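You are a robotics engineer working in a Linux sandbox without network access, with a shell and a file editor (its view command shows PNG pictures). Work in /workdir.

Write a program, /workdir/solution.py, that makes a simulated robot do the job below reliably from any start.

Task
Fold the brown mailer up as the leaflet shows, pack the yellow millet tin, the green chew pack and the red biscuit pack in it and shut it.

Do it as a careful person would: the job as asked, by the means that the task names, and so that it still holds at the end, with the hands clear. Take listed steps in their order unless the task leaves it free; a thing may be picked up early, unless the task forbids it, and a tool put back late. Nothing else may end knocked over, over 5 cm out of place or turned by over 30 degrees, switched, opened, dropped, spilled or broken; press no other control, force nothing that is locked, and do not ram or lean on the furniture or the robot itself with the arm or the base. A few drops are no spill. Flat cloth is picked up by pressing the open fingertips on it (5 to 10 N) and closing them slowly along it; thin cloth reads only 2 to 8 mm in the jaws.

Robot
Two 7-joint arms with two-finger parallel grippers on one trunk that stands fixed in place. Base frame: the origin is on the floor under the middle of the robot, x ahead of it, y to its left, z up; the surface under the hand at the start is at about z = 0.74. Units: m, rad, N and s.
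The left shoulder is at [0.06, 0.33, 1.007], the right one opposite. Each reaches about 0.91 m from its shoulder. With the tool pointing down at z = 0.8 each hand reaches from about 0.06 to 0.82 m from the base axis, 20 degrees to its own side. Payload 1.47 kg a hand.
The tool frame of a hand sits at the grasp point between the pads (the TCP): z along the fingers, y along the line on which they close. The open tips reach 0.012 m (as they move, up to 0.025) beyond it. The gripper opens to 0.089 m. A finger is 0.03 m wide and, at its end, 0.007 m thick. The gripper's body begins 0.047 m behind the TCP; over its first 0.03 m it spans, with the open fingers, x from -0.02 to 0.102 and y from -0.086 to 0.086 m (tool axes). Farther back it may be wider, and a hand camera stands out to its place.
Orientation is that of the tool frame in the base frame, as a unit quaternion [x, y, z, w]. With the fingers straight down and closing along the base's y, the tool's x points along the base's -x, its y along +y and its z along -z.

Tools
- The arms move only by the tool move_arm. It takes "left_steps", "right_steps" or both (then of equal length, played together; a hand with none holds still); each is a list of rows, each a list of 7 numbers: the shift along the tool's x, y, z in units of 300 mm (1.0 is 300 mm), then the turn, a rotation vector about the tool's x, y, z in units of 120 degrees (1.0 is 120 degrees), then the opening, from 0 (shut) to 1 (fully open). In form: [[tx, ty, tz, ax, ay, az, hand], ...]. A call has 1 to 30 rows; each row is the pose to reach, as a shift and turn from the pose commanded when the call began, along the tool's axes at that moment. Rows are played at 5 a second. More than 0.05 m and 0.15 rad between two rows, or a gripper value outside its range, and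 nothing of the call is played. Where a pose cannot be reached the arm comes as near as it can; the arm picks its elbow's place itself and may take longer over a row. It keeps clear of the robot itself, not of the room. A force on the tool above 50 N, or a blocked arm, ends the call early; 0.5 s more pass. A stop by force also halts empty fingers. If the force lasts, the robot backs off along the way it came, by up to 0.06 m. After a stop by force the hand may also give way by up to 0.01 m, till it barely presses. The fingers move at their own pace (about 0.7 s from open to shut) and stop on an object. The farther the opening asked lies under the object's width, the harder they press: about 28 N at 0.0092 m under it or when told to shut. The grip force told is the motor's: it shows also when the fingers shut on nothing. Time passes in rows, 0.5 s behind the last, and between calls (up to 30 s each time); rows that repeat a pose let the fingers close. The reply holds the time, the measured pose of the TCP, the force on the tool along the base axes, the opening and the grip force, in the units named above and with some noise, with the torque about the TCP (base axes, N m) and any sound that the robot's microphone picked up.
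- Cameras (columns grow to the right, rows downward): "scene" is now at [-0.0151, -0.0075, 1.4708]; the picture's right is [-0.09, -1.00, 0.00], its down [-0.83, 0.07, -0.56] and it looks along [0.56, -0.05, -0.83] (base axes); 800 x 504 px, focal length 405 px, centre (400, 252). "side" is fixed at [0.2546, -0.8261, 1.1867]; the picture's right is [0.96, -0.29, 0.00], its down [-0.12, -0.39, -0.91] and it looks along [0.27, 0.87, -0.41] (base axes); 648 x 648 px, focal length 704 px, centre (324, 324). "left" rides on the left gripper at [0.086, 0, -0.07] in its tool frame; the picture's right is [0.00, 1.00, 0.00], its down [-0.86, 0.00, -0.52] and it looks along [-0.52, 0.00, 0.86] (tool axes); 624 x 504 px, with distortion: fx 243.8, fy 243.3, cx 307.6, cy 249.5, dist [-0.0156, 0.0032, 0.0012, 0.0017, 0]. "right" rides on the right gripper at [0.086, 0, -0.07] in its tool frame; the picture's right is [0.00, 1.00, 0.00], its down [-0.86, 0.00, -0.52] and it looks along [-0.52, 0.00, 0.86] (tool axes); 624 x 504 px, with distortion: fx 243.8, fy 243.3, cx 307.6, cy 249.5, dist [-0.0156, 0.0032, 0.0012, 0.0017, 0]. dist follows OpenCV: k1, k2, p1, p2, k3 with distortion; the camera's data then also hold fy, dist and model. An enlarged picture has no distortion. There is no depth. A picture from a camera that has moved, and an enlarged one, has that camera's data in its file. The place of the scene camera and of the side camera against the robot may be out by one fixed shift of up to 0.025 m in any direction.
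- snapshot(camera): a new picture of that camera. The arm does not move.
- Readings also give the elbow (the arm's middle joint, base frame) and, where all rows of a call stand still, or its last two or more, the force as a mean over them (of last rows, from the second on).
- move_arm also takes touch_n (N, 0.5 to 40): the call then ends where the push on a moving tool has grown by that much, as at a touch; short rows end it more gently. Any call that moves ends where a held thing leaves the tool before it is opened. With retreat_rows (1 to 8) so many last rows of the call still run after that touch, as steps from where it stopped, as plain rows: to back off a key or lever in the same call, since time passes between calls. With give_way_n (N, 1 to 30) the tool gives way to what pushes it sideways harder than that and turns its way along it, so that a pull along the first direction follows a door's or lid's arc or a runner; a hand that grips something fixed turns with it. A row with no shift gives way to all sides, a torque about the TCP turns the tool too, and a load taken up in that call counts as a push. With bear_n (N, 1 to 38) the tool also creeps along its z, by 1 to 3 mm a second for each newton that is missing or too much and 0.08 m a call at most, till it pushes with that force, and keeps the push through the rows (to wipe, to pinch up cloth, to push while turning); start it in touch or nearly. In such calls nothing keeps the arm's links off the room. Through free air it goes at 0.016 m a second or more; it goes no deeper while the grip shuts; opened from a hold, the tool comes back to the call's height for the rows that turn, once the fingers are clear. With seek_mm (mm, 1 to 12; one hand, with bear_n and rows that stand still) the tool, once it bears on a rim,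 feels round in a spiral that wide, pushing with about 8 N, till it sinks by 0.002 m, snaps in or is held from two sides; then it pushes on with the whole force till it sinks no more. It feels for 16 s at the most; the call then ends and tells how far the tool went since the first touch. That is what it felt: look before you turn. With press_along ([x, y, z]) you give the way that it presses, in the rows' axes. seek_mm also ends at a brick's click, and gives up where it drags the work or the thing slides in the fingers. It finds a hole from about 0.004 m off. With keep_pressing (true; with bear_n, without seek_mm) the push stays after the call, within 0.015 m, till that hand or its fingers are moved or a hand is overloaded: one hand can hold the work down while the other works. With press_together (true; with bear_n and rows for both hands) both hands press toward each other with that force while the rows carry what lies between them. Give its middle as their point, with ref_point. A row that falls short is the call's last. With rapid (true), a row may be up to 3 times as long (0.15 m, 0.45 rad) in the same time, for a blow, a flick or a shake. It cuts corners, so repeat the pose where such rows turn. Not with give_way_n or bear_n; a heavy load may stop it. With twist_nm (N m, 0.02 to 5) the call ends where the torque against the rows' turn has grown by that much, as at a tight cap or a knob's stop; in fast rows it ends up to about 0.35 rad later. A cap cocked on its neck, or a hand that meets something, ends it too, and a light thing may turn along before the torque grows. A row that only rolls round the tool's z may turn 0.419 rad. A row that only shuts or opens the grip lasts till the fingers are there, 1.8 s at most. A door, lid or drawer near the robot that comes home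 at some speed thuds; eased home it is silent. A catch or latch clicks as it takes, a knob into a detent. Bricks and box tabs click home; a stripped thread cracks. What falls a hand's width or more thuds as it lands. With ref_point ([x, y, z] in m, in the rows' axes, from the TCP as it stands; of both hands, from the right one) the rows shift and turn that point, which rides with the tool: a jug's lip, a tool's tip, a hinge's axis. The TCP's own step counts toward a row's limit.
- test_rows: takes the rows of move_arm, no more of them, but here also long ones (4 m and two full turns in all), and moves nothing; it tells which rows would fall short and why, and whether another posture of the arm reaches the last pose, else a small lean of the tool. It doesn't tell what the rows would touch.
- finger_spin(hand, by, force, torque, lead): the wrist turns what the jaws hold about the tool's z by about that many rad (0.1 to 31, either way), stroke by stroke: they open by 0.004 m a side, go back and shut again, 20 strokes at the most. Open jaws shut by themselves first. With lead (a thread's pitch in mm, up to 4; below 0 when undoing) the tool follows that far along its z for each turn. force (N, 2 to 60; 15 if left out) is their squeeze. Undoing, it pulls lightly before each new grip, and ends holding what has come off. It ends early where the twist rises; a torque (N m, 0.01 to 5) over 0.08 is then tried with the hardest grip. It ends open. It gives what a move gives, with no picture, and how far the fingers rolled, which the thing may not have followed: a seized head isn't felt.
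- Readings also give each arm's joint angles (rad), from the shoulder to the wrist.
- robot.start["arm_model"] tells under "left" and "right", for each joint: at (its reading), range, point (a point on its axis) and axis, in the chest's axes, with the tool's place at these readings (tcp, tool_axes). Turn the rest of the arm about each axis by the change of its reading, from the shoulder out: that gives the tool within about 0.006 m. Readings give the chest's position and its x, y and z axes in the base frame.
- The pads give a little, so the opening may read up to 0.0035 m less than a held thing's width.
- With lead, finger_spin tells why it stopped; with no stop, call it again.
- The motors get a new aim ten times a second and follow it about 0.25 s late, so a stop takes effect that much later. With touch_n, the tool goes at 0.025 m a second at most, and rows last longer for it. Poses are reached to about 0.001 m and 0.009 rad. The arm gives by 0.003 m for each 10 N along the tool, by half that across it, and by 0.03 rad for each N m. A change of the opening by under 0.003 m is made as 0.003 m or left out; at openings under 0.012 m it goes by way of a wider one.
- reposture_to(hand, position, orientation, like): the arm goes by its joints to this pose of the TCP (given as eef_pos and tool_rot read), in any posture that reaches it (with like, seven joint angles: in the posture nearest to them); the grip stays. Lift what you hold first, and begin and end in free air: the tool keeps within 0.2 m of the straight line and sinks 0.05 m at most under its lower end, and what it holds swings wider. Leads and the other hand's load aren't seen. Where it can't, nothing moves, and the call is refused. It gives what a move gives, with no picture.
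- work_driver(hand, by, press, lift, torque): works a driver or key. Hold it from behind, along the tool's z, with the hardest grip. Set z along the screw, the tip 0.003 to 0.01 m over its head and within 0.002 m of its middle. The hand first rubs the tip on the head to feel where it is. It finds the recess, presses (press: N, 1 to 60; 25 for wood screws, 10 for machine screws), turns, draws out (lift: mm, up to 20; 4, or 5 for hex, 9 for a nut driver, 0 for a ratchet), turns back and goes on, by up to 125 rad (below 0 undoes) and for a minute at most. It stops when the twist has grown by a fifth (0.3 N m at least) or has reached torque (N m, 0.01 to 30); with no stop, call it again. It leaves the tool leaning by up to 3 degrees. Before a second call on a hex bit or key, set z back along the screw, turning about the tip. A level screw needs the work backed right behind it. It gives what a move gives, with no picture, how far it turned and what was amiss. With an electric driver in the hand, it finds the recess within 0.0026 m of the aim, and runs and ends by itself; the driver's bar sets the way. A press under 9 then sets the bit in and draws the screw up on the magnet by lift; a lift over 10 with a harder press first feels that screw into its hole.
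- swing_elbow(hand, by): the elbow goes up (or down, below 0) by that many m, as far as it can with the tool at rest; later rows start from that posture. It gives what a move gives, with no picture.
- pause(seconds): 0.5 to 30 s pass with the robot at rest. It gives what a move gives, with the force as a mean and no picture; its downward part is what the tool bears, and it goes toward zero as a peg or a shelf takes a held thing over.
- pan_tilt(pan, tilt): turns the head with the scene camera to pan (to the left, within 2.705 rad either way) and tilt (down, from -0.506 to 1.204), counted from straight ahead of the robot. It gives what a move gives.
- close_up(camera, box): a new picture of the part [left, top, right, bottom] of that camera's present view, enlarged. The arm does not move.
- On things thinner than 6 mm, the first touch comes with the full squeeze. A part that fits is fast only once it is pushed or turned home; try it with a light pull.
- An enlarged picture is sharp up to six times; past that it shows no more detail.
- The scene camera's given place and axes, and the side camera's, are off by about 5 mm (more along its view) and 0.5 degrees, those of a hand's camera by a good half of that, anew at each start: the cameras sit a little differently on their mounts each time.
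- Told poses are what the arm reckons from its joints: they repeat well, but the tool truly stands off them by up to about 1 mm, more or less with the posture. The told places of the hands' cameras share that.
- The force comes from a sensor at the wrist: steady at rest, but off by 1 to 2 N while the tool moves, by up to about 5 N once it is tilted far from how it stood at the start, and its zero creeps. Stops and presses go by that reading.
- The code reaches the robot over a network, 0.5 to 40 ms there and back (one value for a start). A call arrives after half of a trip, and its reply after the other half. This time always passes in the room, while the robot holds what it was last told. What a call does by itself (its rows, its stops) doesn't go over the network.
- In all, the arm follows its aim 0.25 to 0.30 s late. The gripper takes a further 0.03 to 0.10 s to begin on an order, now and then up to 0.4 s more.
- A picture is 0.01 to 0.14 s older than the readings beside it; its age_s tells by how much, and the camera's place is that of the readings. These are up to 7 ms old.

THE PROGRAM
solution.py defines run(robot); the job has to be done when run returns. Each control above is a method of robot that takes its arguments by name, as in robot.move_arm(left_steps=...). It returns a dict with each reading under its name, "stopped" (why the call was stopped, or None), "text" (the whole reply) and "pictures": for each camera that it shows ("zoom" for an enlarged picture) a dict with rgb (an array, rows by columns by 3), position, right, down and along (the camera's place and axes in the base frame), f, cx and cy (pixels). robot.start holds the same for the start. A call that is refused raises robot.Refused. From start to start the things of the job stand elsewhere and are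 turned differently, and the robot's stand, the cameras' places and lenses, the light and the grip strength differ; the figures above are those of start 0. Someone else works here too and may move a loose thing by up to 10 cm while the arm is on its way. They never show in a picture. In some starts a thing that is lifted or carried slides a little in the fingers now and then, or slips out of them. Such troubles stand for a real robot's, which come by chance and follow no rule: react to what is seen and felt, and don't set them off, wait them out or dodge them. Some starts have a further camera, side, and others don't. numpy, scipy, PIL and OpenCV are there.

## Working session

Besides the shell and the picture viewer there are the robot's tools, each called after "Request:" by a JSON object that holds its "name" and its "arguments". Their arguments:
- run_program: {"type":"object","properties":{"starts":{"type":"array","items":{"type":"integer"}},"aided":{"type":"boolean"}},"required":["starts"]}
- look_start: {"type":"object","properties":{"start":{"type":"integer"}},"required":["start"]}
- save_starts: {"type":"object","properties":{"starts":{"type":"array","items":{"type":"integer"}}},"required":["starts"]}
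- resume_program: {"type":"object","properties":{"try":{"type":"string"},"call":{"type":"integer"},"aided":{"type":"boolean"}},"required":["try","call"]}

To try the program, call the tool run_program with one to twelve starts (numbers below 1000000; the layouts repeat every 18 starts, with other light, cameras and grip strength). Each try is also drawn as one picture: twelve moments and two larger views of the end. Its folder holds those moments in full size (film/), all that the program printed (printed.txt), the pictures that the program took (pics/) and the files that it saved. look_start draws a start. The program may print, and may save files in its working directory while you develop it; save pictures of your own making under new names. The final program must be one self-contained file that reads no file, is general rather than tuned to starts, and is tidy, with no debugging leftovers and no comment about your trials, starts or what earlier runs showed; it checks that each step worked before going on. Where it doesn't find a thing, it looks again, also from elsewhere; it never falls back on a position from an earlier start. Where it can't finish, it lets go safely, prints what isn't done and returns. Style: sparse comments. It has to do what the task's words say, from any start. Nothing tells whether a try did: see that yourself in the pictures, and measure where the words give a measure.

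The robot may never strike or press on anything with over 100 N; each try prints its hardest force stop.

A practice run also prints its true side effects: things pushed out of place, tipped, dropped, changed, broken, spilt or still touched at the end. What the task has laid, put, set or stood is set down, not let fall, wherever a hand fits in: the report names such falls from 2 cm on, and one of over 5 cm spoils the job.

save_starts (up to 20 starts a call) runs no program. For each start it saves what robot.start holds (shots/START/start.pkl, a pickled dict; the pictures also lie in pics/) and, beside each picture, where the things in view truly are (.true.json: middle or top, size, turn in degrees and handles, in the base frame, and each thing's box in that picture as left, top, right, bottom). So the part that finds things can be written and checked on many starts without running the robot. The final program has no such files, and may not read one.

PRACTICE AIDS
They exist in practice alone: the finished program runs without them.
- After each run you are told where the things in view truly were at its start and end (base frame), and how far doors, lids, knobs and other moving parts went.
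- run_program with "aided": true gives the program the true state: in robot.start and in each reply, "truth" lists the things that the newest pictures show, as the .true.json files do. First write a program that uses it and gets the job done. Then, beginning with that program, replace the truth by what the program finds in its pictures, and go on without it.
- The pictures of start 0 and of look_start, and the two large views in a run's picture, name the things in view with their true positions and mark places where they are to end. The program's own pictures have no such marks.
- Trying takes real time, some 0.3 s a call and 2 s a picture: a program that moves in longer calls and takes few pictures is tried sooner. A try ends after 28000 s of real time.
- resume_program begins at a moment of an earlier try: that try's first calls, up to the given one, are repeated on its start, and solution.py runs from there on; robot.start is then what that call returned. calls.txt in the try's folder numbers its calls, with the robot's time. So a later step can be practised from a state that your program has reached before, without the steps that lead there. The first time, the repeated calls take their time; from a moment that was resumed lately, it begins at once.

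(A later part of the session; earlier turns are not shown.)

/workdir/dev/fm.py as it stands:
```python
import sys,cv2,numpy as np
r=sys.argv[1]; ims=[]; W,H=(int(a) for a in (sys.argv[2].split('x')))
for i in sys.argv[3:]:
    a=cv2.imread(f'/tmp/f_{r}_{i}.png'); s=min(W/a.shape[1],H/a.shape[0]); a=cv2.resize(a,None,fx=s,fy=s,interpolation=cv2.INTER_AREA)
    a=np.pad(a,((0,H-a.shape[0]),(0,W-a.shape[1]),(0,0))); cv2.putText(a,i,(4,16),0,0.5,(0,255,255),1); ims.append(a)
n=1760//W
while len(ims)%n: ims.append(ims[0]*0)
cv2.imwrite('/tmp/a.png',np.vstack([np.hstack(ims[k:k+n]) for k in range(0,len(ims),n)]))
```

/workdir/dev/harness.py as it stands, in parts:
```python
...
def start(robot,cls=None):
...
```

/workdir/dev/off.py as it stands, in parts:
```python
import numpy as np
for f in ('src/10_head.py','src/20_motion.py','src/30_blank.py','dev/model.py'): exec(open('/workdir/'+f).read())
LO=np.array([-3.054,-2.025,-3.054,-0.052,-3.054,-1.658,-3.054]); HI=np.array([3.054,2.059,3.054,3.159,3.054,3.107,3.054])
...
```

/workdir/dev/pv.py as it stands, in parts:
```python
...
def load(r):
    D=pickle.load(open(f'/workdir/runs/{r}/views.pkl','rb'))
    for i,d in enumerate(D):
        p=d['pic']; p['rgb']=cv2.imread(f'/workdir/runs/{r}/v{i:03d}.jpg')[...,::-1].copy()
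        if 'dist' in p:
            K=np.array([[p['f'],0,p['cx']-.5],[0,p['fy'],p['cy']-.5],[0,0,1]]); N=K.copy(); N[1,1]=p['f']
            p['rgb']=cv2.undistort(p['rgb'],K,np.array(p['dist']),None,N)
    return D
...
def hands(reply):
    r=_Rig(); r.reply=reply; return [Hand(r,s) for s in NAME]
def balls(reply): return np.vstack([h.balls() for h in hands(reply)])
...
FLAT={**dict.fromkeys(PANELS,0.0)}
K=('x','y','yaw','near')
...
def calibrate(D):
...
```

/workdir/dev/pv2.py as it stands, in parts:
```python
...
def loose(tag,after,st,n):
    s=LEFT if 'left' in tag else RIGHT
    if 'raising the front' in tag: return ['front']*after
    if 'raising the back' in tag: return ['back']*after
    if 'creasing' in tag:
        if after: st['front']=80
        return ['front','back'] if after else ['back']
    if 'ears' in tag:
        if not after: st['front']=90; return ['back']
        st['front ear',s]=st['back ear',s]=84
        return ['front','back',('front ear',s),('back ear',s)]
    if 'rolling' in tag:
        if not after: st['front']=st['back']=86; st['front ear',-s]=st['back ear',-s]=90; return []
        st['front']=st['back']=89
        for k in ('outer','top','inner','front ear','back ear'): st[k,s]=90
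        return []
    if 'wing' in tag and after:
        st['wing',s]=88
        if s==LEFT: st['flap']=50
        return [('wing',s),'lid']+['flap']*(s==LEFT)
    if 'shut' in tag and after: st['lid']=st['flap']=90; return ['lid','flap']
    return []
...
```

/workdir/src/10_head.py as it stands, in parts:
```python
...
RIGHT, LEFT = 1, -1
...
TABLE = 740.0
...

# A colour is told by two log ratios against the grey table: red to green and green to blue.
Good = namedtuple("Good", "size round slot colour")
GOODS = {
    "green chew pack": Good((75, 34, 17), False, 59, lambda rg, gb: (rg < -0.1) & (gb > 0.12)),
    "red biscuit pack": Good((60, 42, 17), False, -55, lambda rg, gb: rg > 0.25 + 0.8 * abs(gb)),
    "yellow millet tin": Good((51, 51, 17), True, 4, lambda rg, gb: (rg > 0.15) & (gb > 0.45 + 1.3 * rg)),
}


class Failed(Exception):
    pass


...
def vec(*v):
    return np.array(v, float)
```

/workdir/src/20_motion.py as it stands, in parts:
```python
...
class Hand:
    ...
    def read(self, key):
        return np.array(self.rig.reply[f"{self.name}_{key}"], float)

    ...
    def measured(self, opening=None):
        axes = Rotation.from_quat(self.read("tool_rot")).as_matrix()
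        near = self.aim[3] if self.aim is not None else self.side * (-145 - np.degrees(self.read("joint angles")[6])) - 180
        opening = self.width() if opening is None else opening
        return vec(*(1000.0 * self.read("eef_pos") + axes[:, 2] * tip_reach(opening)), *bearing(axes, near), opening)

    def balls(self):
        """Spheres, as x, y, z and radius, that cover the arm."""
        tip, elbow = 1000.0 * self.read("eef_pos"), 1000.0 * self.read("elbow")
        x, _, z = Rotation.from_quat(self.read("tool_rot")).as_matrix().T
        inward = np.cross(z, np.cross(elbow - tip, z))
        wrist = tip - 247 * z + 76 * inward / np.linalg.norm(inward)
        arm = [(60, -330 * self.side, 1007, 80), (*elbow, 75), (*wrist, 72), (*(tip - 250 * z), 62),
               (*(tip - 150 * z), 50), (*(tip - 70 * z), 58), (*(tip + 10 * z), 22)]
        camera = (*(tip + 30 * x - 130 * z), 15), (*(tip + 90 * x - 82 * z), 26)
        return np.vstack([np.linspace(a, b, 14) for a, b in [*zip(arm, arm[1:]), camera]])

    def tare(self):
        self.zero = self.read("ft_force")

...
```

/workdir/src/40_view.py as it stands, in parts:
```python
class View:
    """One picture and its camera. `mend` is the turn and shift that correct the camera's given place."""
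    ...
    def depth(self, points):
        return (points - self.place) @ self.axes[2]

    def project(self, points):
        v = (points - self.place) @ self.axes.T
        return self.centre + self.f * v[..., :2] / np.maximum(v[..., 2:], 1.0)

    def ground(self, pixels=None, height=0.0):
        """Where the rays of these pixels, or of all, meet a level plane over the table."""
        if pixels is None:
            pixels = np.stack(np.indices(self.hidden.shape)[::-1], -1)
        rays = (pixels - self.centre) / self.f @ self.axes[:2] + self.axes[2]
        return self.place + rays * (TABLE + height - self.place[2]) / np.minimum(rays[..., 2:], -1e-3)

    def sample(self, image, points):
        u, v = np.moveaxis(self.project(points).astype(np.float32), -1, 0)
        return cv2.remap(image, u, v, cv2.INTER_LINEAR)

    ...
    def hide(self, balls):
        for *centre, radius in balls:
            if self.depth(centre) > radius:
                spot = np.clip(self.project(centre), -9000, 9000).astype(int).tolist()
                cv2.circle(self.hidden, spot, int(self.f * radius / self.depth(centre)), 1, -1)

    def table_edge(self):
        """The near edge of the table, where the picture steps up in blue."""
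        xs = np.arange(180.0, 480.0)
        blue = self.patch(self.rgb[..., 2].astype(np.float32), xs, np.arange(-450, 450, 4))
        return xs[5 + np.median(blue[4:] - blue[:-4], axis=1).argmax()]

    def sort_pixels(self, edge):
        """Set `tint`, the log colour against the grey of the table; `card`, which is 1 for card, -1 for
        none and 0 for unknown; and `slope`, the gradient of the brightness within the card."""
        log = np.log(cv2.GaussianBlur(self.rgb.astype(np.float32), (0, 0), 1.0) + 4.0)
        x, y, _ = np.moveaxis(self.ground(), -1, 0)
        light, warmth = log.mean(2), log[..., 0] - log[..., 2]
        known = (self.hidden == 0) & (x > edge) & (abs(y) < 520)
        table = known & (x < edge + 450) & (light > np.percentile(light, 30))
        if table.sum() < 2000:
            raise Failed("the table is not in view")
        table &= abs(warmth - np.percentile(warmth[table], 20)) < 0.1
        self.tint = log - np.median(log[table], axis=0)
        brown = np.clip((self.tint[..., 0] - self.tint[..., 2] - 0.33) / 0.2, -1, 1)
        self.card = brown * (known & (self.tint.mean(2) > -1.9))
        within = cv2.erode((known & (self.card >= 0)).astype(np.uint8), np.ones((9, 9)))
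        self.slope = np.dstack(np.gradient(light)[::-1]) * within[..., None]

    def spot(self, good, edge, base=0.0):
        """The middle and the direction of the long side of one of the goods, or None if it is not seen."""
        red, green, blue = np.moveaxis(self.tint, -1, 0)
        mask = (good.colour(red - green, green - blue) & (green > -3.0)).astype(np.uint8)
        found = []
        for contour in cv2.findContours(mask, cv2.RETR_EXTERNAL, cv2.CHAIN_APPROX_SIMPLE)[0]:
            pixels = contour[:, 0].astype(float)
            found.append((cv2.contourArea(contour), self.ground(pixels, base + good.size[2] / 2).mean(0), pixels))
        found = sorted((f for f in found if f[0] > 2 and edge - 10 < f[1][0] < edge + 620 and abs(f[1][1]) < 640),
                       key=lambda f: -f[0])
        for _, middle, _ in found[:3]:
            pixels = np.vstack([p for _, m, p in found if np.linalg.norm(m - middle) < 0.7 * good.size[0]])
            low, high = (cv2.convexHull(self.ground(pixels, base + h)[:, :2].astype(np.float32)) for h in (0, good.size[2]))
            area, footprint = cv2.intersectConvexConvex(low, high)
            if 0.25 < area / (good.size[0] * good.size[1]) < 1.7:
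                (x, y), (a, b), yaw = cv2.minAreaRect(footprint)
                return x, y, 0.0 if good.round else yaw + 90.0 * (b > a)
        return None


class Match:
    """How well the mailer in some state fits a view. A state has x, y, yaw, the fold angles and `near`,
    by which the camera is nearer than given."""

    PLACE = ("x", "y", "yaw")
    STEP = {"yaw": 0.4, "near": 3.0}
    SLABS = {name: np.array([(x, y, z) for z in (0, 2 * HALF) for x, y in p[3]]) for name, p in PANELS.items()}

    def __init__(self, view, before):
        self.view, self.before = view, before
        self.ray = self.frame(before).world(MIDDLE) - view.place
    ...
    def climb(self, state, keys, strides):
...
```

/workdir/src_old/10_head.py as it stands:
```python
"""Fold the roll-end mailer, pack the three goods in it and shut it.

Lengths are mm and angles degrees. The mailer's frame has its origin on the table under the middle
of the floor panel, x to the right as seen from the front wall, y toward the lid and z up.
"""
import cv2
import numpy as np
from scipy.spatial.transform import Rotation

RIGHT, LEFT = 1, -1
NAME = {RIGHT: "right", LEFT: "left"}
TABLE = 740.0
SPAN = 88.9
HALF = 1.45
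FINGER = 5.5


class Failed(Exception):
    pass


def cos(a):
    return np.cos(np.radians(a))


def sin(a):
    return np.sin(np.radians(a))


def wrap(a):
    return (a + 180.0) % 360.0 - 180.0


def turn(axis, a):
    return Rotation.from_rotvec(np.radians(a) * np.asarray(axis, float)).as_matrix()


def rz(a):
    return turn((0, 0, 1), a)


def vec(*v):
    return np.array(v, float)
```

```bash
cd /workdir && python3 - <<'E'
p='src/40_view.py'; s=open(p).read()
s=s.replace("brown = np.clip((self.tint[..., 0] - self.tint[..., 2] - 0.33) / 0.2, -1, 1)","brown = np.clip((cv2.dilate(self.tint[..., 0] - self.tint[..., 2], np.ones((3, 3))) - 0.33) / 0.2, -1, 1)")
open(p,'w').write(s)
E
cat > /tmp/e.py <<'E'
exec(open('/workdir/dev/pv.py').read())
for r in ('048_start1','048_start6','048_start14','048_start16','048_start15','048_start9'):
    D=load(r); mend,st,edge,B,clutter=calibrate(D); print(r); o=[]
    for i,d in enumerate(D[:19]):
        if i==0 or d['tag'].startswith(('hand','held','find')): continue
        if i in(2,3): v=View(d['pic']); v.sort_pixels(edge+20)
        else: v=View(d['pic'],mend); v.hide(balls(d['reply'])); v.hidden|=B.sample(clutter,v.ground())>0.5; v.sort_pixels(edge)
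        T=np.array(d['frame']); st={**FLAT,**d['ang'],'x':T[0],'y':T[1],'yaw':T[2]}
        M=Match(v,st); s=M.climb(st,K,(4,2,1,.5,.25)); s2=M.climb(st,K[:3],(4,2,1,.5,.25))
        if i in(2,3): print('  hand',vec(*[s.get(k,0)-st.get(k,0) for k in K]))
        else: o.append([*T[:2],*[s2.get(k,0)-st.get(k,0) for k in K[:3]],s.get('near',0)])
    o=np.array(o); print('  first',o[0],'later',o[4:].mean(0),o[4:].std(0)[2:])
E
python3 /tmp/e.py
```

```text
048_start1
  hand [ 3.2  0.5 -0.2  4.5]
  hand [-2.2 -4.2 -0.2  3. ]
  first [512.1 -81.    0.5  -1.5  -0.4  -1.5] later [464.4  -3.5   0.5  -1.6  -0.2   0.9] [0.4 0.5 0.2 1.1]
048_start6
  hand [-0.5 -2.5  0.3 -4.5]
  hand [ 0.2  2.8  0.2 -3.8]
  first [ 512.3 -150.    -0.2    0.5    0.3    1.5] later [421.5  -0.9  -1.5   1.9  -0.   -0.8] [0.2 0.4 0.1 1.6]
048_start14
  hand [ 5.2  0.  -0.3 -6. ]
  hand [-2.2 -3.2 -0.3 -6. ]
  first [541.   49.    1.   -1.8   0.    0. ] later [414.2  -7.6   0.1  -2.2  -0.3   3.2] [0.4 0.6 0.1 1.4]
048_start16
  hand [ 2.5 -1.   0.6 -3. ]
  hand [-2.2 -1.5  0.4 -4.5]
  first [572.    4.    0.5  -1.    0.4   0. ] later [503.9  -0.4  -0.6  -0.8   0.4   3. ] [0.4 0.4 0.  1.1]
048_start15
  hand [1.2 1.  0.4 0. ]
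  hand [-1.  -1.   0.2  0. ]
  first [422.8 -68.   -0.2   0.5   0.8  -1.5] later [381.8  -2.7  -0.7   0.6   0.3   2.7] [0.4 0.4 0.2 1.3]
048_start9
  hand [ 1.   1.   0.4 -0.8]
  hand [-3.   1.   0.8  0. ]
  first [621.  -60.   -0.5   1.    0.8   0. ] later [504.3  45.   -1.3   0.5   0.4   4.3] [0.4 0.3 0.  2. ]
```

```bash
cd /workdir && cat > dev/pv3.py <<'E'
exec(open('/workdir/dev/pv.py').read())
import json
def err(s,t,g):
    if s is None: return 'None'
    return f"{vec(*s[:2])-1000*np.array(t['centre'][:2])} {0 if g.round else (s[2]-t['yaw']+90)%180-90:.0f}"
for r in ('048_start1','048_start6','048_start14','048_start16','048_start15','048_start9'):
    D=load(r); mend,st,edge,B,clutter=calibrate(D); print(r,'survey',[err(B.spot(g,edge),D[0]['th'][n],g) for n,g in GOODS.items()])
    for i,d in enumerate(D):
        if d['tag'].startswith(('hand','held')):
            n=d['tag'][5:]; v=View(d['pic']); v.sort_pixels(edge); base=0
            if d['tag'].startswith('held'): base=min(h.measured()[2] for h in hands(d['reply']))-TABLE-5
            print('  ',i,d['tag'],err(v.spot(GOODS[n],edge,base),d['th'][n],GOODS[n]))
        elif d['tag'].startswith('packing') and (i+1==len(D) or not D[i+1]['tag'].startswith('held')):
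            v=View(d['pic'],mend); v.hide(balls(d['reply'])); v.sort_pixels(edge); print('  ',i,d['tag'],[err(v.spot(g,edge),d['th'][n],g) for n,g in GOODS.items()])
for k in range(18):
    S=pickle.load(open(f'shots/{k}/start.pkl','rb')); v=View(S['pictures']['scene']); edge=v.table_edge(); v.hide(balls(S)); v.sort_pixels(edge)
    T=json.load(open(glob.glob(f'shots/{k}/pics/*scene.true.json')[0])); T={t['name']:t for t in (T if isinstance(T,list) else T['things'])}
    print(k,edge,[err(v.spot(g,edge),T[n],g) for n,g in GOODS.items()])
E
python3 dev/pv3.py
```

```text
048_start1 survey ['[-0.  -3.5] -2', '[-0.2 -2.5] -1', 'None']
   4 hand red biscuit pack [-3.3 -3. ] -0
   5 hand yellow millet tin [ 1.3 -0.1] 0
   25 hand green chew pack [-2.5 -3.9] -0
   27 held green chew pack [5.2 1. ] 15
   28 packing the green chew pack ['[16.2 -3.2] 0', '[-2.2 16.3] 21', '[5.1 2.9] 0']
   29 hand red biscuit pack [-2.9 -3.5] -0
   31 held red biscuit pack None
   32 packing the red biscuit pack ['[16.2 -3.2] 0', '[12.2 -1.8] 90', '[5.7 2.8] 0']
   33 hand yellow millet tin [ 4.4 -1.9] 0
   35 held yellow millet tin [7.6 0. ] 0
   36 packing the yellow millet tin ['[16.3 -3.4] 0', '[12.3 -2. ] 89', '[ 8.6 -2.9] 0']
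048_start6 survey ['[-0.5 -2.3] -1', '[-0.3 -3.1] 1', 'None']
   4 hand yellow millet tin [ 1.  -0.2] 0
   25 hand green chew pack [-1.5  2.1] -0
   27 held green chew pack [ 3.5 -1. ] 3
   28 packing the green chew pack ['[15.   0.1] 1', 'None', '[-4.1  1.5] 0']
   29 hand red biscuit pack [-1.6  2.1] 0
048_start14 survey ['[-0.8 -3.8] -2', '[ 0.8 -4.4] 2', 'None']
   4 hand green chew pack [1.2 2.5] 0
   5 hand red biscuit pack [-2.1 -2.6] 0
   27 hand green chew pack [1.2 2.3] -0
   29 held green chew pack [-0.2  1.9] 9
   30 packing the green chew pack ['[15.2 -3.8] 0', '[-3.5 -5. ] 0', 'None']
   31 hand red biscuit pack [-2.3 -3.3] 1
   33 held red biscuit pack [14.4 -5.5] 9
   34 packing the red biscuit pack ['[15.2 -3.8] 0', '[12.6 -1.7] 88', 'None']
   35 hand yellow millet tin [-2.2  1.6] 0
   37 held yellow millet tin [ 7.3 -6.3] 0
   38 packing the yellow millet tin ['[15.2 -3.6] -0', '[12.4 -1.4] 90', '[ 8.4 -2.4] 0']
048_start16 survey ['[ 1.5 -3.1] 1', '[ 2.  -0.3] -0', 'None']
   4 hand green chew pack [ 1.2 -1.7] 1
   5 hand red biscuit pack [ 0.1 -2. ] 1
048_start15 survey ['[ 2. -4.] 1', '[ 3.2 -0.6] -0', 'None']
   4 hand yellow millet tin [-2.  -0.9] 0
048_start9 survey ['[ 2.4 -1.4] 0', '[2.7 0.3] 3', 'None']
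   4 hand yellow millet tin [-3.8  1. ] 0
0 322.0 ['[24.3 -7.4] 1', '[27.  -8.8] -0', 'None']
1 355.0 ['[  6.  -11.3] -2', '[  7.7 -10.9] -1', 'None']
2 394.0 ['[-8.3  2.7] -2', '[-9.   2.7] -1', 'None']
3 358.0 ['[12.5  4. ] -1', '[14.1  9.6] 1', 'None']
4 354.0 ['[ 23.6 -12.1] 1', '[ 25.5 -16.8] -2', 'None']
5 396.0 ['[ -3.  -15.1] -1', '[  2. -16.] 3', '[2.6 7.7] 0']
6 319.0 ['[ 23.3 -15.6] -1', '[ 25.3 -16.5] 1', 'None']
7 344.0 ['[ -3.7 -14. ] -1', '[ -0.9 -11.2] -0', '[-2.1 -2.7] 0']
8 351.0 ['[  7.2 -19.8] -1', '[ -6.9 -13.4] -4', 'None']
9 323.0 ['[ 25.2 -16.9] -1', '[ 29.2 -16.7] 3', '[30.8 -2.4] 0']
10 298.0 ['[0.5 2.6] -0', '[1.6 0.8] 2', '[1.  2.9] 0']
11 252.0 ['[ 4.4 -1. ] 2', '[ 4. -2.] -3', 'None']
12 355.0 ['[  5.7 -12.8] -2', '[  8.5 -12.3] -0', 'None']
13 289.0 ['[-14.9  -3.2] 1', '[-14.3  -4.5] 1', 'None']
14 295.0 ['[-5.3  5.5] -1', '[-4.8  5.5] 1', 'None']
15 243.0 ['[-3.6  5.6] 0', '[ 6.5 10.1] 1', '[-1.5 23.3] 0']
16 395.0 ['[11.7  0.7] 1', '[15.6  3.7] 2', 'None']
17 316.0 ['[ 19.8 -24.4] -0', '[ 26.2 -22.4] 0', '[20.1 -3.9] 0']
```

```bash
cd /workdir && cat > /tmp/m.py <<'E'
exec(open('/workdir/dev/pv.py').read())
ims=[]
for r,i,n in (('048_start1',27,0),('048_start1',31,1),('048_start1',35,2),('048_start14',33,1),('048_start14',37,2),('048_start1',0,2),('048_start14',0,2),('048_start14',38,2)):
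    d=load(r)[i]; v=View(d['pic']); v.sort_pixels(d['edge']); nm=list(GOODS)[n]; g=GOODS[nm]
    R,G,Bl=np.moveaxis(v.tint,-1,0); m=(g.colour(R-G,G-Bl)&(G>-3)).astype('u1')
    c=v.project(1000*np.array(d['th'][nm]['centre'])); h=int(v.f*60/v.depth(1000*np.array(d['th'][nm]['centre'])))
    cr=lambda a:cv2.resize(cv2.getRectSubPix(a,(2*h,2*h),tuple(map(float,c))),(430,430),interpolation=cv2.INTER_NEAREST)
    im=cr(v.rgb)[...,::-1].copy(); cv2.drawContours(im,cv2.findContours((cr(m*255)>127).astype('u1'),cv2.RETR_LIST,2)[0],-1,(255,255,0),1); ims.append(im)
cv2.imwrite('/tmp/a.png',np.vstack([np.hstack(ims[:4]),np.hstack(ims[4:])]))
E
python3 /tmp/m.py
```

```text
(no output)
```

View /tmp/a.png

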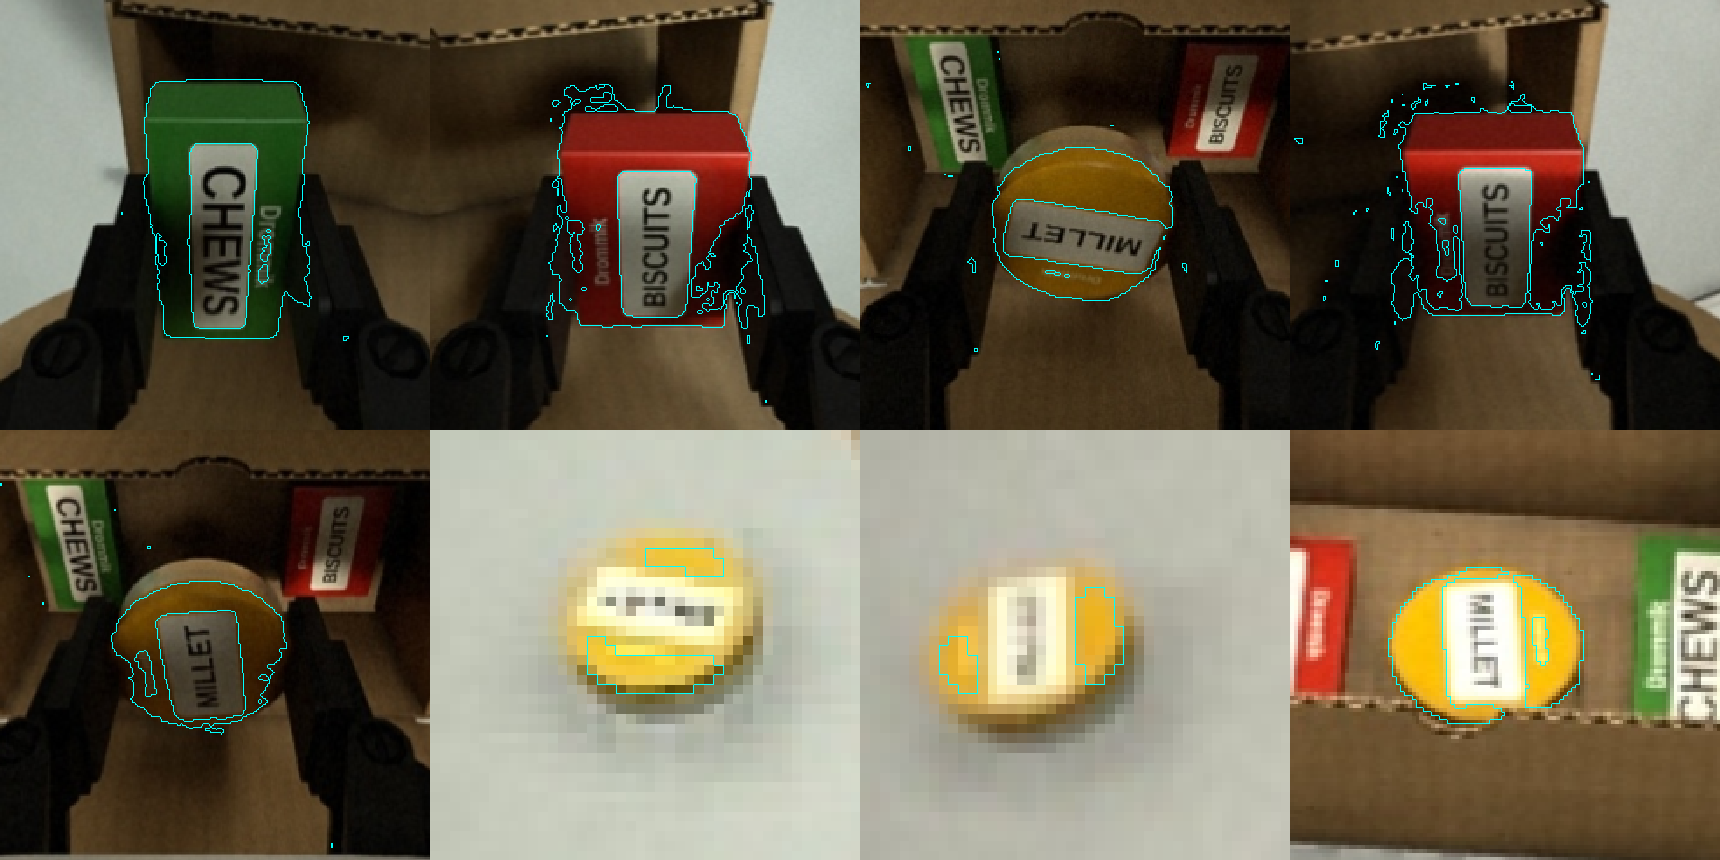

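```bash
cd /workdir && python3 - <<'E'
p='src/10_head.py'; s=open(p).read()
s=s[:s.index('# A colour is told')]+'''# A colour is told by two log ratios against the grey table: red to green and green to blue.
Good = namedtuple("Good", "size round slot painted colour")
GOODS = {
    "green chew pack": Good((75, 34), False, 59, (0, 17), lambda rg, gb: (rg < -0.12) & (gb > 0.15)),
    "red biscuit pack": Good((60, 42), False, -55, (0, 17), lambda rg, gb: rg > 0.3 + 0.8 * abs(gb)),
    "yellow millet tin": Good((51, 51), True, 4, (12, 17), lambda rg, gb: (rg > 0.05) & (gb > 0.3 + 1.7 * rg)),
}
'''+s[s.index('\n\nclass Failed'):]
open(p,'w').write(s)
p='src/40_view.py'; s=open(p).read()
a=s.index('        red, green, blue = np.moveaxis(self.tint'); b=s.index('\n\nclass Match')
s=s[:a]+'''        red, green, blue = np.moveaxis(self.tint, -1, 0)
        mask = (good.colour(red - green, green - blue) & (self.tint.max(2) > -2.0)).astype(np.uint8)
        mask = cv2.morphologyEx(mask, cv2.MORPH_OPEN, np.ones((3, 3)))
        blobs = []
        for contour in cv2.findContours(mask, cv2.RETR_EXTERNAL, cv2.CHAIN_APPROX_SIMPLE)[0]:
            points = self.ground(contour[:, 0], base + good.painted[1])[:, :2]
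            area, middle = cv2.contourArea(points.astype(np.float32)), points.mean(0)
            if area > 60 and edge - 10 < middle[0] < edge + 620 and abs(middle[1]) < 640:
                blobs.append((area, middle, contour[:, 0]))
        for _, middle, _ in sorted(blobs, key=lambda blob: -blob[0])[:3]:
            pixels = np.vstack([p for _, m, p in blobs if np.linalg.norm(m - middle) < 0.7 * good.size[0]])
            low, high = (cv2.convexHull(self.ground(pixels, base + h)[:, :2].astype(np.float32)) for h in good.painted)
            area, footprint = cv2.intersectConvexConvex(low, high)
            if 0.25 < area / np.prod(good.size) < 1.7:
                (x, y), (a, b), yaw = cv2.minAreaRect(footprint)
                return x, y, 0.0 if good.round else yaw + 90.0 * (b > a)
        return None
'''+s[b:]
open(p,'w').write(s)
E
python3 dev/pv3.py
```

```text
048_start1 survey ['[-0.9 -2.2] 1', '[-0.2 -2.5] -1', 'None']
   4 hand red biscuit pack [-3.3 -2.9] -1
   5 hand yellow millet tin [ 3.4 -1. ] 0
   25 hand green chew pack [-2.5 -3.9] -0
   27 held green chew pack [6.8 2.6] -0
   28 packing the green chew pack ['[15.9 -3.2] 0', 'None', '[ 0.7 -1.7] 0']
   29 hand red biscuit pack [-2.9 -3.5] -0
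   31 held red biscuit pack [11.3  0.6] 0
   32 packing the red biscuit pack ['[15.9 -3.1] 0', '[12.6 -1.8] 89', '[ 0.8 -1.7] 0']
   33 hand yellow millet tin [ 5.8 -1.9] 0
   35 held yellow millet tin [2.7 0.4] 0
   36 packing the yellow millet tin ['[16.2 -3.2] 0', '[12.6 -2. ] 90', '[ 4.6 -2.7] 0']
048_start6 survey ['[-0.5 -2.2] -2', '[-0.2 -2. ] 2', 'None']
   4 hand yellow millet tin [ 1.2 -0.3] 0
   25 hand green chew pack [-1.8  2.3] -0
   27 held green chew pack [ 3.8 -0.5] 1
   28 packing the green chew pack ['[14.6  0.2] 1', 'None', '[-9.1 -0.4] 0']
   29 hand red biscuit pack [-1.9  1.9] 1
048_start14 survey ['[-1.1 -3.4] 0', '[-4.5 -4.7] -9', 'None']
   4 hand green chew pack [-0.6  4. ] 1
   5 hand red biscuit pack [-1.9 -2.9] 0
   27 hand green chew pack [-1.   4.5] -0
   29 held green chew pack [-4.  -1.4] -2
   30 packing the green chew pack ['[15.2 -3.8] 0', '[-4.1 -5.1] 1', '[  1.4 -13.3] 0']
   31 hand red biscuit pack [-2.1 -3.4] -0
   33 held red biscuit pack [ 7.  -3.7] 0
   34 packing the red biscuit pack ['[15.1 -3.8] 0', '[12.4 -1.7] 89', '[  0.8 -13.2] 0']
   35 hand yellow millet tin [1.5 2.3] 0
   37 held yellow millet tin [ 0.4 -3.1] 0
   38 packing the yellow millet tin ['[15.2 -3.7] 0', '[12.3 -1.5] 90', '[-0.9 11.6] 0']
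048_start16 survey ['[ 1.4 -3. ] 0', '[1.2 0.7] 4', 'None']
   4 hand green chew pack [ 1.1 -1.3] 0
   5 hand red biscuit pack [-0.2 -2. ] 1
048_start15 survey ['[ 1.7 -3.8] 0', '[ 2.6 -0.6] -2', '[-2.2  3.5] 0']
   4 hand yellow millet tin [ 0.2 -1.4] 0
048_start9 survey ['[ 1.4 -1.3] 0', 'None', 'None']
   4 hand yellow millet tin [-1.   0.7] 0
0 322.0 ['[24.2 -7.4] 1', '[26.7 -8.8] 0', 'None']
1 355.0 ['[  5.3 -11.2] -2', '[  7.6 -10.4] -1', 'None']
2 394.0 ['[-8.6  3.1] 0', '[-9.4  4.1] -0', '[-10.4   2.4] 0']
3 358.0 ['[12.2  4. ] -1', '[13.6  9.6] 1', 'None']
4 354.0 ['[ 23.5 -12.3] 1', '[ 24.4 -16.3] 0', '[13.7 -4.4] 0']
5 396.0 ['[ -3.4 -15. ] -1', '[  0.3 -16.4] -5', '[0.4 5.6] 0']
6 319.0 ['[ 23.3 -15.6] -1', '[ 25.3 -15.6] 1', 'None']
7 344.0 ['[ -3.7 -14.3] -1', '[ -2.3 -10.6] -3', '[-6.7 -5.4] 0']
8 351.0 ['[  8.7 -19.9] -1', 'None', 'None']
9 323.0 ['[ 24.7 -16.9] -1', '[ 15.9 -10.3] 1', '[26.5 -4.8] 0']
10 298.0 ['[-0.1  2.7] 1', '[1.5 0.6] 2', 'None']
11 252.0 ['[ 4.4 -1. ] 0', '[ 4.1 -2.4] -3', 'None']
12 355.0 ['[  5.8 -12.7] -1', '[  8.6 -12.2] -1', 'None']
13 289.0 ['[-13.5  -3.8] 1', '[-15.   -4.4] -1', 'None']
14 295.0 ['[-5.4  6. ] -2', '[-5.4  5. ] -8', 'None']
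15 243.0 ['[-3.6  5.4] 0', '[ 6.7 10.4] 1', '[-5.1 21.9] 0']
16 395.0 ['[12.   0.5] 2', '[14.7  3.6] 0', 'None']
17 316.0 ['[ 19.7 -24.2] 1', '[ 25.5 -21.8] 0', '[14.4 -6.8] 0']
```

```bash
cd /workdir && sed -e "s/if after: st\['front'\]=80/pass/" -e "s/st\['front ear',s\]=st\['back ear',s\]=84/pass/" -e "s/st\['wing',s\]=88/pass/" -e "s/if s==LEFT: st\['flap'\]=50/pass/" -e "s/st\['lid'\]=st\['flap'\]=90; //" dev/pv2.py > /tmp/pv2b.py && python3 /tmp/pv2b.py 048_start1 048_start14 048_start6 048_start15 | grep -E "=|048" ; python3 dev/fm.py 048_start1 580x400 12 13 17 22 21 40; grep -hE " (top|over 1[45].) d" runs/048_start1/printed.txt runs/048_start14/printed.txt | cut -c1-150
```

```text
048_start1 350.0 348
13 raising the back wal [ 3.  -2.4]  0.7  0.84 1.1s back=48/44
22 rolling the left wal [0.2 2.5] -0.7  0.91 0.7s RbE=90/83
40 folding the left win [-0.4  0.2]  0.3  0.93 0.4s Lwing=96/90 flap=6/51
41 shutting the lid     [-0.7 -0. ]  0.0  0.93 0.1s lid=18/0 flap=6/51
048_start14 300.0 298
20 folding the right ea [ 2.7 -0.2] -0.2  0.96 0.5s RfE=90/87
22 folding the left ear [ 2.8 -0.1]  0.8  0.96 0.5s LbE=87/84
42 folding the left win [0.4 0. ]  0.7  0.95 0.4s Lwing=96/90 flap=3/51
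43 shutting the lid     [ 0.4 -0.1]  0.6  0.94 0.1s lid=18/1 flap=3/51
048_start6 299.0 298
22 rolling the left wal [-1.2  3.2] -0.2  0.91 0.6s RbE=90/83
048_start15 250.0 248
17 folding the right ea [ 0.4 -1.8] -0.2  0.95 0.5s RfE=90/86
#142 over 142 d[ 0.  -0.6]/-0.2 LbE=-2 back=137 lid=1 RbE=-2 Rwing=1 Fr[0.4 3.1 4.7] Fl[-1.1 -2.  19.1]
#143 over 148 d[ 0.  -0.8]/-0.3 LbE=-6 back=140 RbE=-6 Fr[1.8 3.  9.2] Fl[-1.1 -1.9 19. ]
#144 over 153 d[ 0.  -0.8]/-0.3 LbE=-11 back=142 RbE=-11 Fr[ 2.3  3.2 11.3] Fl[-0.9 -1.7 18.6]
#153 over 142 d[0.2 4.2]/1.0 LfE=-3 RfE=-3 front=138 Fr[ 0.9 -5.4  4.1] Fl[ 0.5 -0.6 17.9]
#154 over 148 d[0.  5.2]/1.2 LfE=-8 RfE=-8 back=76 front=141 Fr[ 1.8 -6.   7.3] Fl[ 0.6 -0.5 17.5]
#155 over 153 d[-0.3  8.4]/2.0 LfE=-16 RfE=-16 front=144 Fr[ 1.7 -5.3  9.1] Fl[ 0.9 -0.2 18.1]
#156 over 157 d[-0.3  8.4]/2.0 LfE=-20 RfE=-20 front=146 Fr[ 2.8 -7.2 13. ] Fl[ 1.1  0.2 17.3]
#172 top d[-0.4  1. ]/0.1 back=62 RbE=159 Fr[ 0.1 -0.4  0.9] Fl[0.4 0.6 1.9] !r:cam-Rwing4
#177 top d[-0.2  0.2]/-0.4 RfE=168 Fl[-0.6 -0.2  3. ]
#196 top d[0.8 0.8]/-0.8 LbE=159 back=62 Fl[-0.3 -0.9  0.1] !l:cam-Lwing3
#201 top d[ 0.2 -0.2]/-0.2 LfE=168 back=66 Fr[ 0.1 -0.8  0.4]
#228 top d[0.  0.7]/0.5 Louter=90 Ltop=79 Linner=10 Fr[ 1.2 -0.5  4.9] Fl[-1.6  0.6  1.9]
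#255 top d[-1.1  0.7]/-0.0 Rinner=10 Rtop=78 Router=90 RbE=90 Fr[2.9 0.4 2.6] Fl[-2.4 -1.7  4.9]
#344 top d[-1.9  1.9]/0.5 front=90 lid=-4 Rwing=172 Fr[ 0.7 -1.1  0.3] Fl[-2.   0.2  2.8]
#361 top d[0.8 0.9]/-0.6 Lwing=172 lid=-4 Fr[2.1 0.7 3. ] Fl[-0.7 -1.6  0.2]
#160 over 142 d[ 0.  -0.8]/-0.3 LbE=-3 back=138 lid=1 RbE=-3 Rwing=1 Fr[1.1 4.3 4.9] Fl[-1.4 -1.8 20.2]
#161 over 148 d[ 0.  -0.8]/-0.3 LbE=-7 back=140 RbE=-7 Fr[2.5 4.1 8.4] Fl[-1.3 -1.8 20.3]
#162 over 153 d[ 0.  -0.8]/-0.3 LbE=-13 back=143 RbE=-13 Fr[ 3.3  3.7 13.4] Fl[-1.5 -1.6 20.4]
#171 over 142 d[-0.2  3.5]/0.9 LfE=-3 front=138 RfE=-3 Fr[ 0.8 -4.8  3.8] Fl[ 0.1 -0.9 19.4]
#172 over 148 d[-0.1  5.9]/1.4 back=77 LfE=-8 front=141 RfE=-8 Fr[ 1.4 -5.4  7.7] Fl[ 0.6 -0.6 19.2]
#173 over 153 d[-0.1  5.9]/1.4 LfE=-15 front=144 RfE=-15 Fr[ 2.9 -7.1 11. ] Fl[ 0.7 -0.6 19.1]
#189 top d[0. 0.]/0.0 back=62 RbE=160 Fr[ 0.3 -0.7  0.9] Fl[ 0.4 -0.1  3.2]
#194 top d[-0.4 -0.4]/-0.3 RfE=167 Fr[-0.3  0.8 -0.3] Fl[-0.9 -0.5  3.7]
#213 top d[-0.2 -0.2]/-0.2 LbE=161 back=63 Fr[1.3 0.4 0.2]
#218 top d[-0.8 -1. ]/0.0 back=65 LfE=167 Fr[ 1.  -0.7 -0.1]
#245 top d[-0.   0.4]/0.4 Louter=90 Ltop=80 Linner=10 Fr[ 1.  -1.3  4.3] Fl[-2.2  0.2  2.2]
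#275 top d[-0.5 -0.1]/-0.3 RbE=90 Router=90 Rtop=79 Rinner=10 Fr[1.7 1.1 1.4] Fl[-2.2 -2.9  6.2]
#362 top d[-0.1  1.1]/0.8 lid=-4 front=90 Rwing=172 Fr[ 0.2 -1.5 -0.4] Fl[-1.6  1.3  2.8]
#379 top d[0.7 1.1]/-0.6 Lwing=172 lid=-4 Fr[1.5 0.3 4.1] Fl[-0.1 -1.6  0. ]
```

View /tmp/a.png

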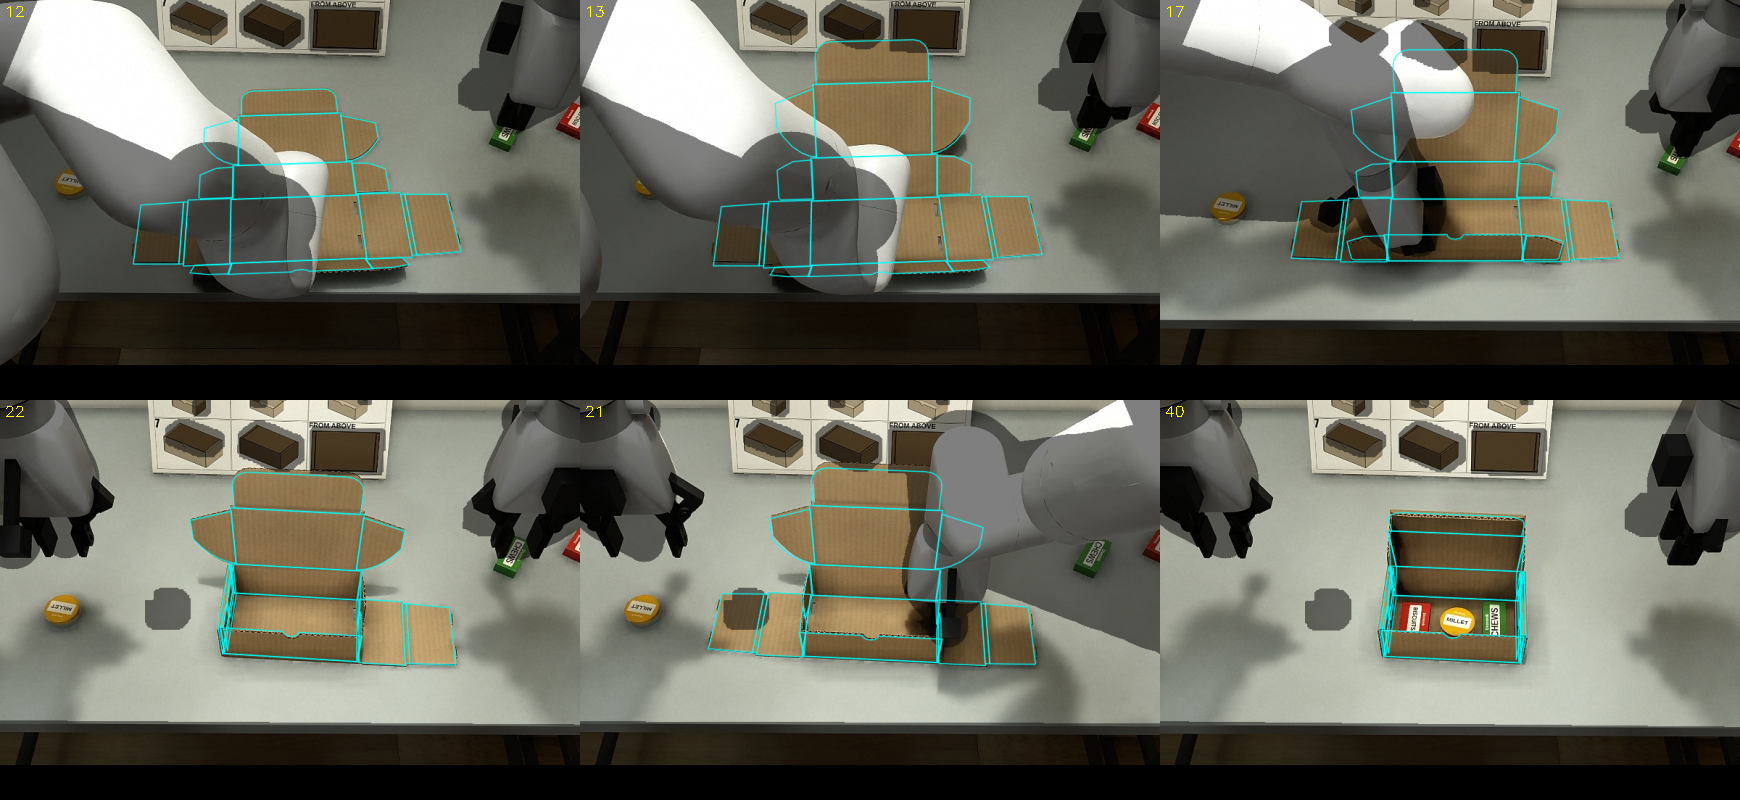

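```bash
cd /workdir && python3 - <<'E'
p='src/20_motion.py'; s=open(p).read()
s=s.replace("""(60, -330 * self.side, 1007, 80), (*elbow, 75), (*wrist, 72), (*(tip - 250 * z), 62),
               (*(tip - 150 * z), 50),""","""(60, -330 * self.side, 1007, 85), (*elbow, 105), (*wrist, 88), (*(tip - 285 * z), 68),
               (*(tip - 150 * z), 52),""")
open(p,'w').write(s)
p='dev/pv2.py'; s=open(p).read()
s=s.replace("return [('wing',s),'lid']+['flap']*(s==LEFT)","return ['flap']*(s==LEFT)+[('wing',s)]").replace("""st[k,s]=90
        return []""","""st[k,s]=90
        return ['back']""")
for a in ("if after: st['front']=80","st['front ear',s]=st['back ear',s]=84","st['wing',s]=88","if s==LEFT: st['flap']=50"): s=s.replace(a,'pass')
s=s.replace("st['lid']=st['flap']=90; ","")
open(p,'w').write(s)
E
python3 dev/pv2.py 048_start1 048_start14 048_start6 048_start15| grep -E "=|048| 0\.8[0-9] | 0\.7[0-9] |rolling|shut" ; python3 dev/fm.py 048_start1 580x400 12 17 42
```

```text
048_start1 350.0 348
12 raising the back wal [ 2.4 -0.7]  0.2  0.85 0.7s 
13 raising the back wal [ 2.9 -2.2]  0.6  0.87 1.2s back=48/44
17 folding the right ea [1.2 0.3] -0.4 -> [1.2 0.1] -0.1 0.85 1.3s 
21 rolling the left wal [ 3.  -0.1] -0.1 -> [ 1.1 -0.1] 0.1 0.93 0.1s 
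22 rolling the left wal [ 0.5 -0.2]  0.0  0.97 0.2s RbE=90/83
23 rolling the right wa [ 0.6 -1.3]  0.1 -> [-0.7 -1.3] -0.1 0.96 0.1s 
24 rolling the right wa [-0.6 -2. ] -0.2  0.99 0.2s 
40 folding the left win [-0.6 -0.3] -0.1  0.93 0.3s flap=60/51
41 shutting the lid     [-0.6 -0.6] -0.6  0.93 0.1s flap=60/51
42 shutting the lid     [-0.9 -0.4] -0.2  0.97 0.3s 
048_start14 300.0 298
19 folding the right ea [3.  0.4] -0.4 -> [3.  0.2] 0.1 0.86 1.2s 
20 folding the right ea [3.3 0. ] -0.2  0.96 0.5s RbE=87/83 RfE=90/87
22 folding the left ear [2.7 0.2]  0.8  0.95 0.5s LbE=87/84
23 rolling the left wal [2.7 0.6]  0.5 -> [0.  0.6] 0.3 0.95 0.1s 
24 rolling the left wal [0.2 0.8]  0.1  0.96 0.2s 
25 rolling the right wa [0.8 0.1]  0.1 -> [0.7 0.1] -0.3 0.98 0.1s 
26 rolling the right wa [0.2 0.1] -0.0  0.98 0.2s 
42 folding the left win [ 0.  -1.5]  0.1  0.92 0.3s Lwing=93/90 flap=60/51
43 shutting the lid     [ 0.  -1.8]  0.0  0.92 0.1s flap=60/51
44 shutting the lid     [-0.8 -0.7]  0.5  0.97 0.3s 
048_start6 299.0 298
12 raising the back wal [-1.5 -1.4]  0.1  0.89 0.6s 
17 folding the right ea [-1.5 -1.2]  0.0 -> [-1.5  0.7] -0.1 0.89 1.1s 
21 rolling the left wal [-0.3  0.6] -0.3 -> [0.1 0.6] -0.1 0.95 0.1s 
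22 rolling the left wal [-1.   0.6]  0.3  0.97 0.2s RbE=90/83
23 rolling the right wa [-1.4 -0.5]  0.2 -> [ 0.2 -0.5] -0.3 0.98 0.1s 
24 rolling the right wa [-0.8 -1.1] -0.7  0.98 0.2s 
048_start15 250.0 248
16 folding the right ea [-0.9 -0.5]  0.5 -> [-0.9 -0.6] 0.3 0.88 1.2s 
17 folding the right ea [ 0.4 -1.5] -0.2  0.94 0.5s RbE=87/82
```

View /tmp/a.png

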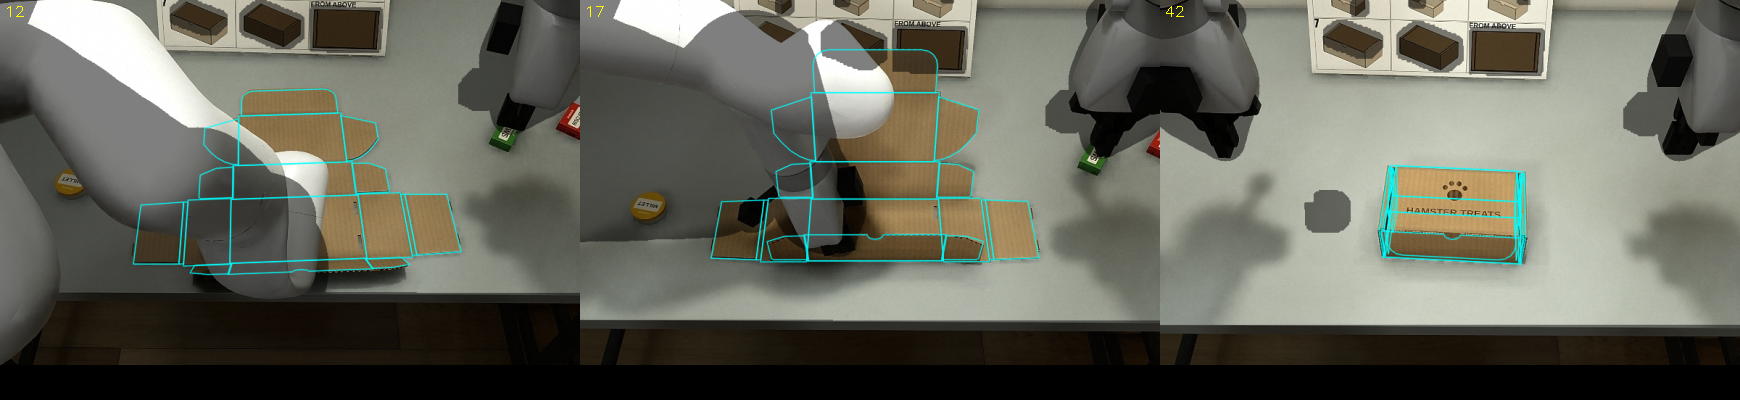

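```bash
cd /workdir && python3 - <<'E'
p='src/20_motion.py'; s=open(p).read()
a=s.index("        inward = np.cross(z"); b=s.index("    def tare")
s=s[:a]+'''        across = np.cross(elbow - tip, z)
        across /= np.linalg.norm(across)
        wrist = tip - 247 * z + 76 * np.cross(z, across)
        arm = [(60, -330 * self.side, 1007, 85), (*elbow, 110), (*wrist, 88), (*(tip - 250 * z), 62),
               (*(tip - 150 * z), 52), (*(tip - 70 * z), 58), (*(tip + 10 * z), 22)]
        motor = [(*(tip - 247 * z + s * 75 * across), 60) for s in (1, -1)]
        camera = (*(tip + 30 * x - 130 * z), 15), (*(tip + 90 * x - 82 * z), 26)
        return np.vstack([np.linspace(a, b, 14) for a, b in [*zip(arm, arm[1:]), motor, camera]])

'''+s[b:]
open(p,'w').write(s)
E
python3 dev/pv2.py 048_start1 048_start14 | grep -E "048| 0\.8[0-9] | 0\.7[0-9] " ; python3 dev/fm.py 048_start1 580x400 12 17 21 23 26 41
```

```text
048_start1 350.0 348
17 folding the right ea [1.3 0.4] -0.4 -> [1.3 0.1] -0.1 0.89 1.2s 
048_start14 300.0 298
```

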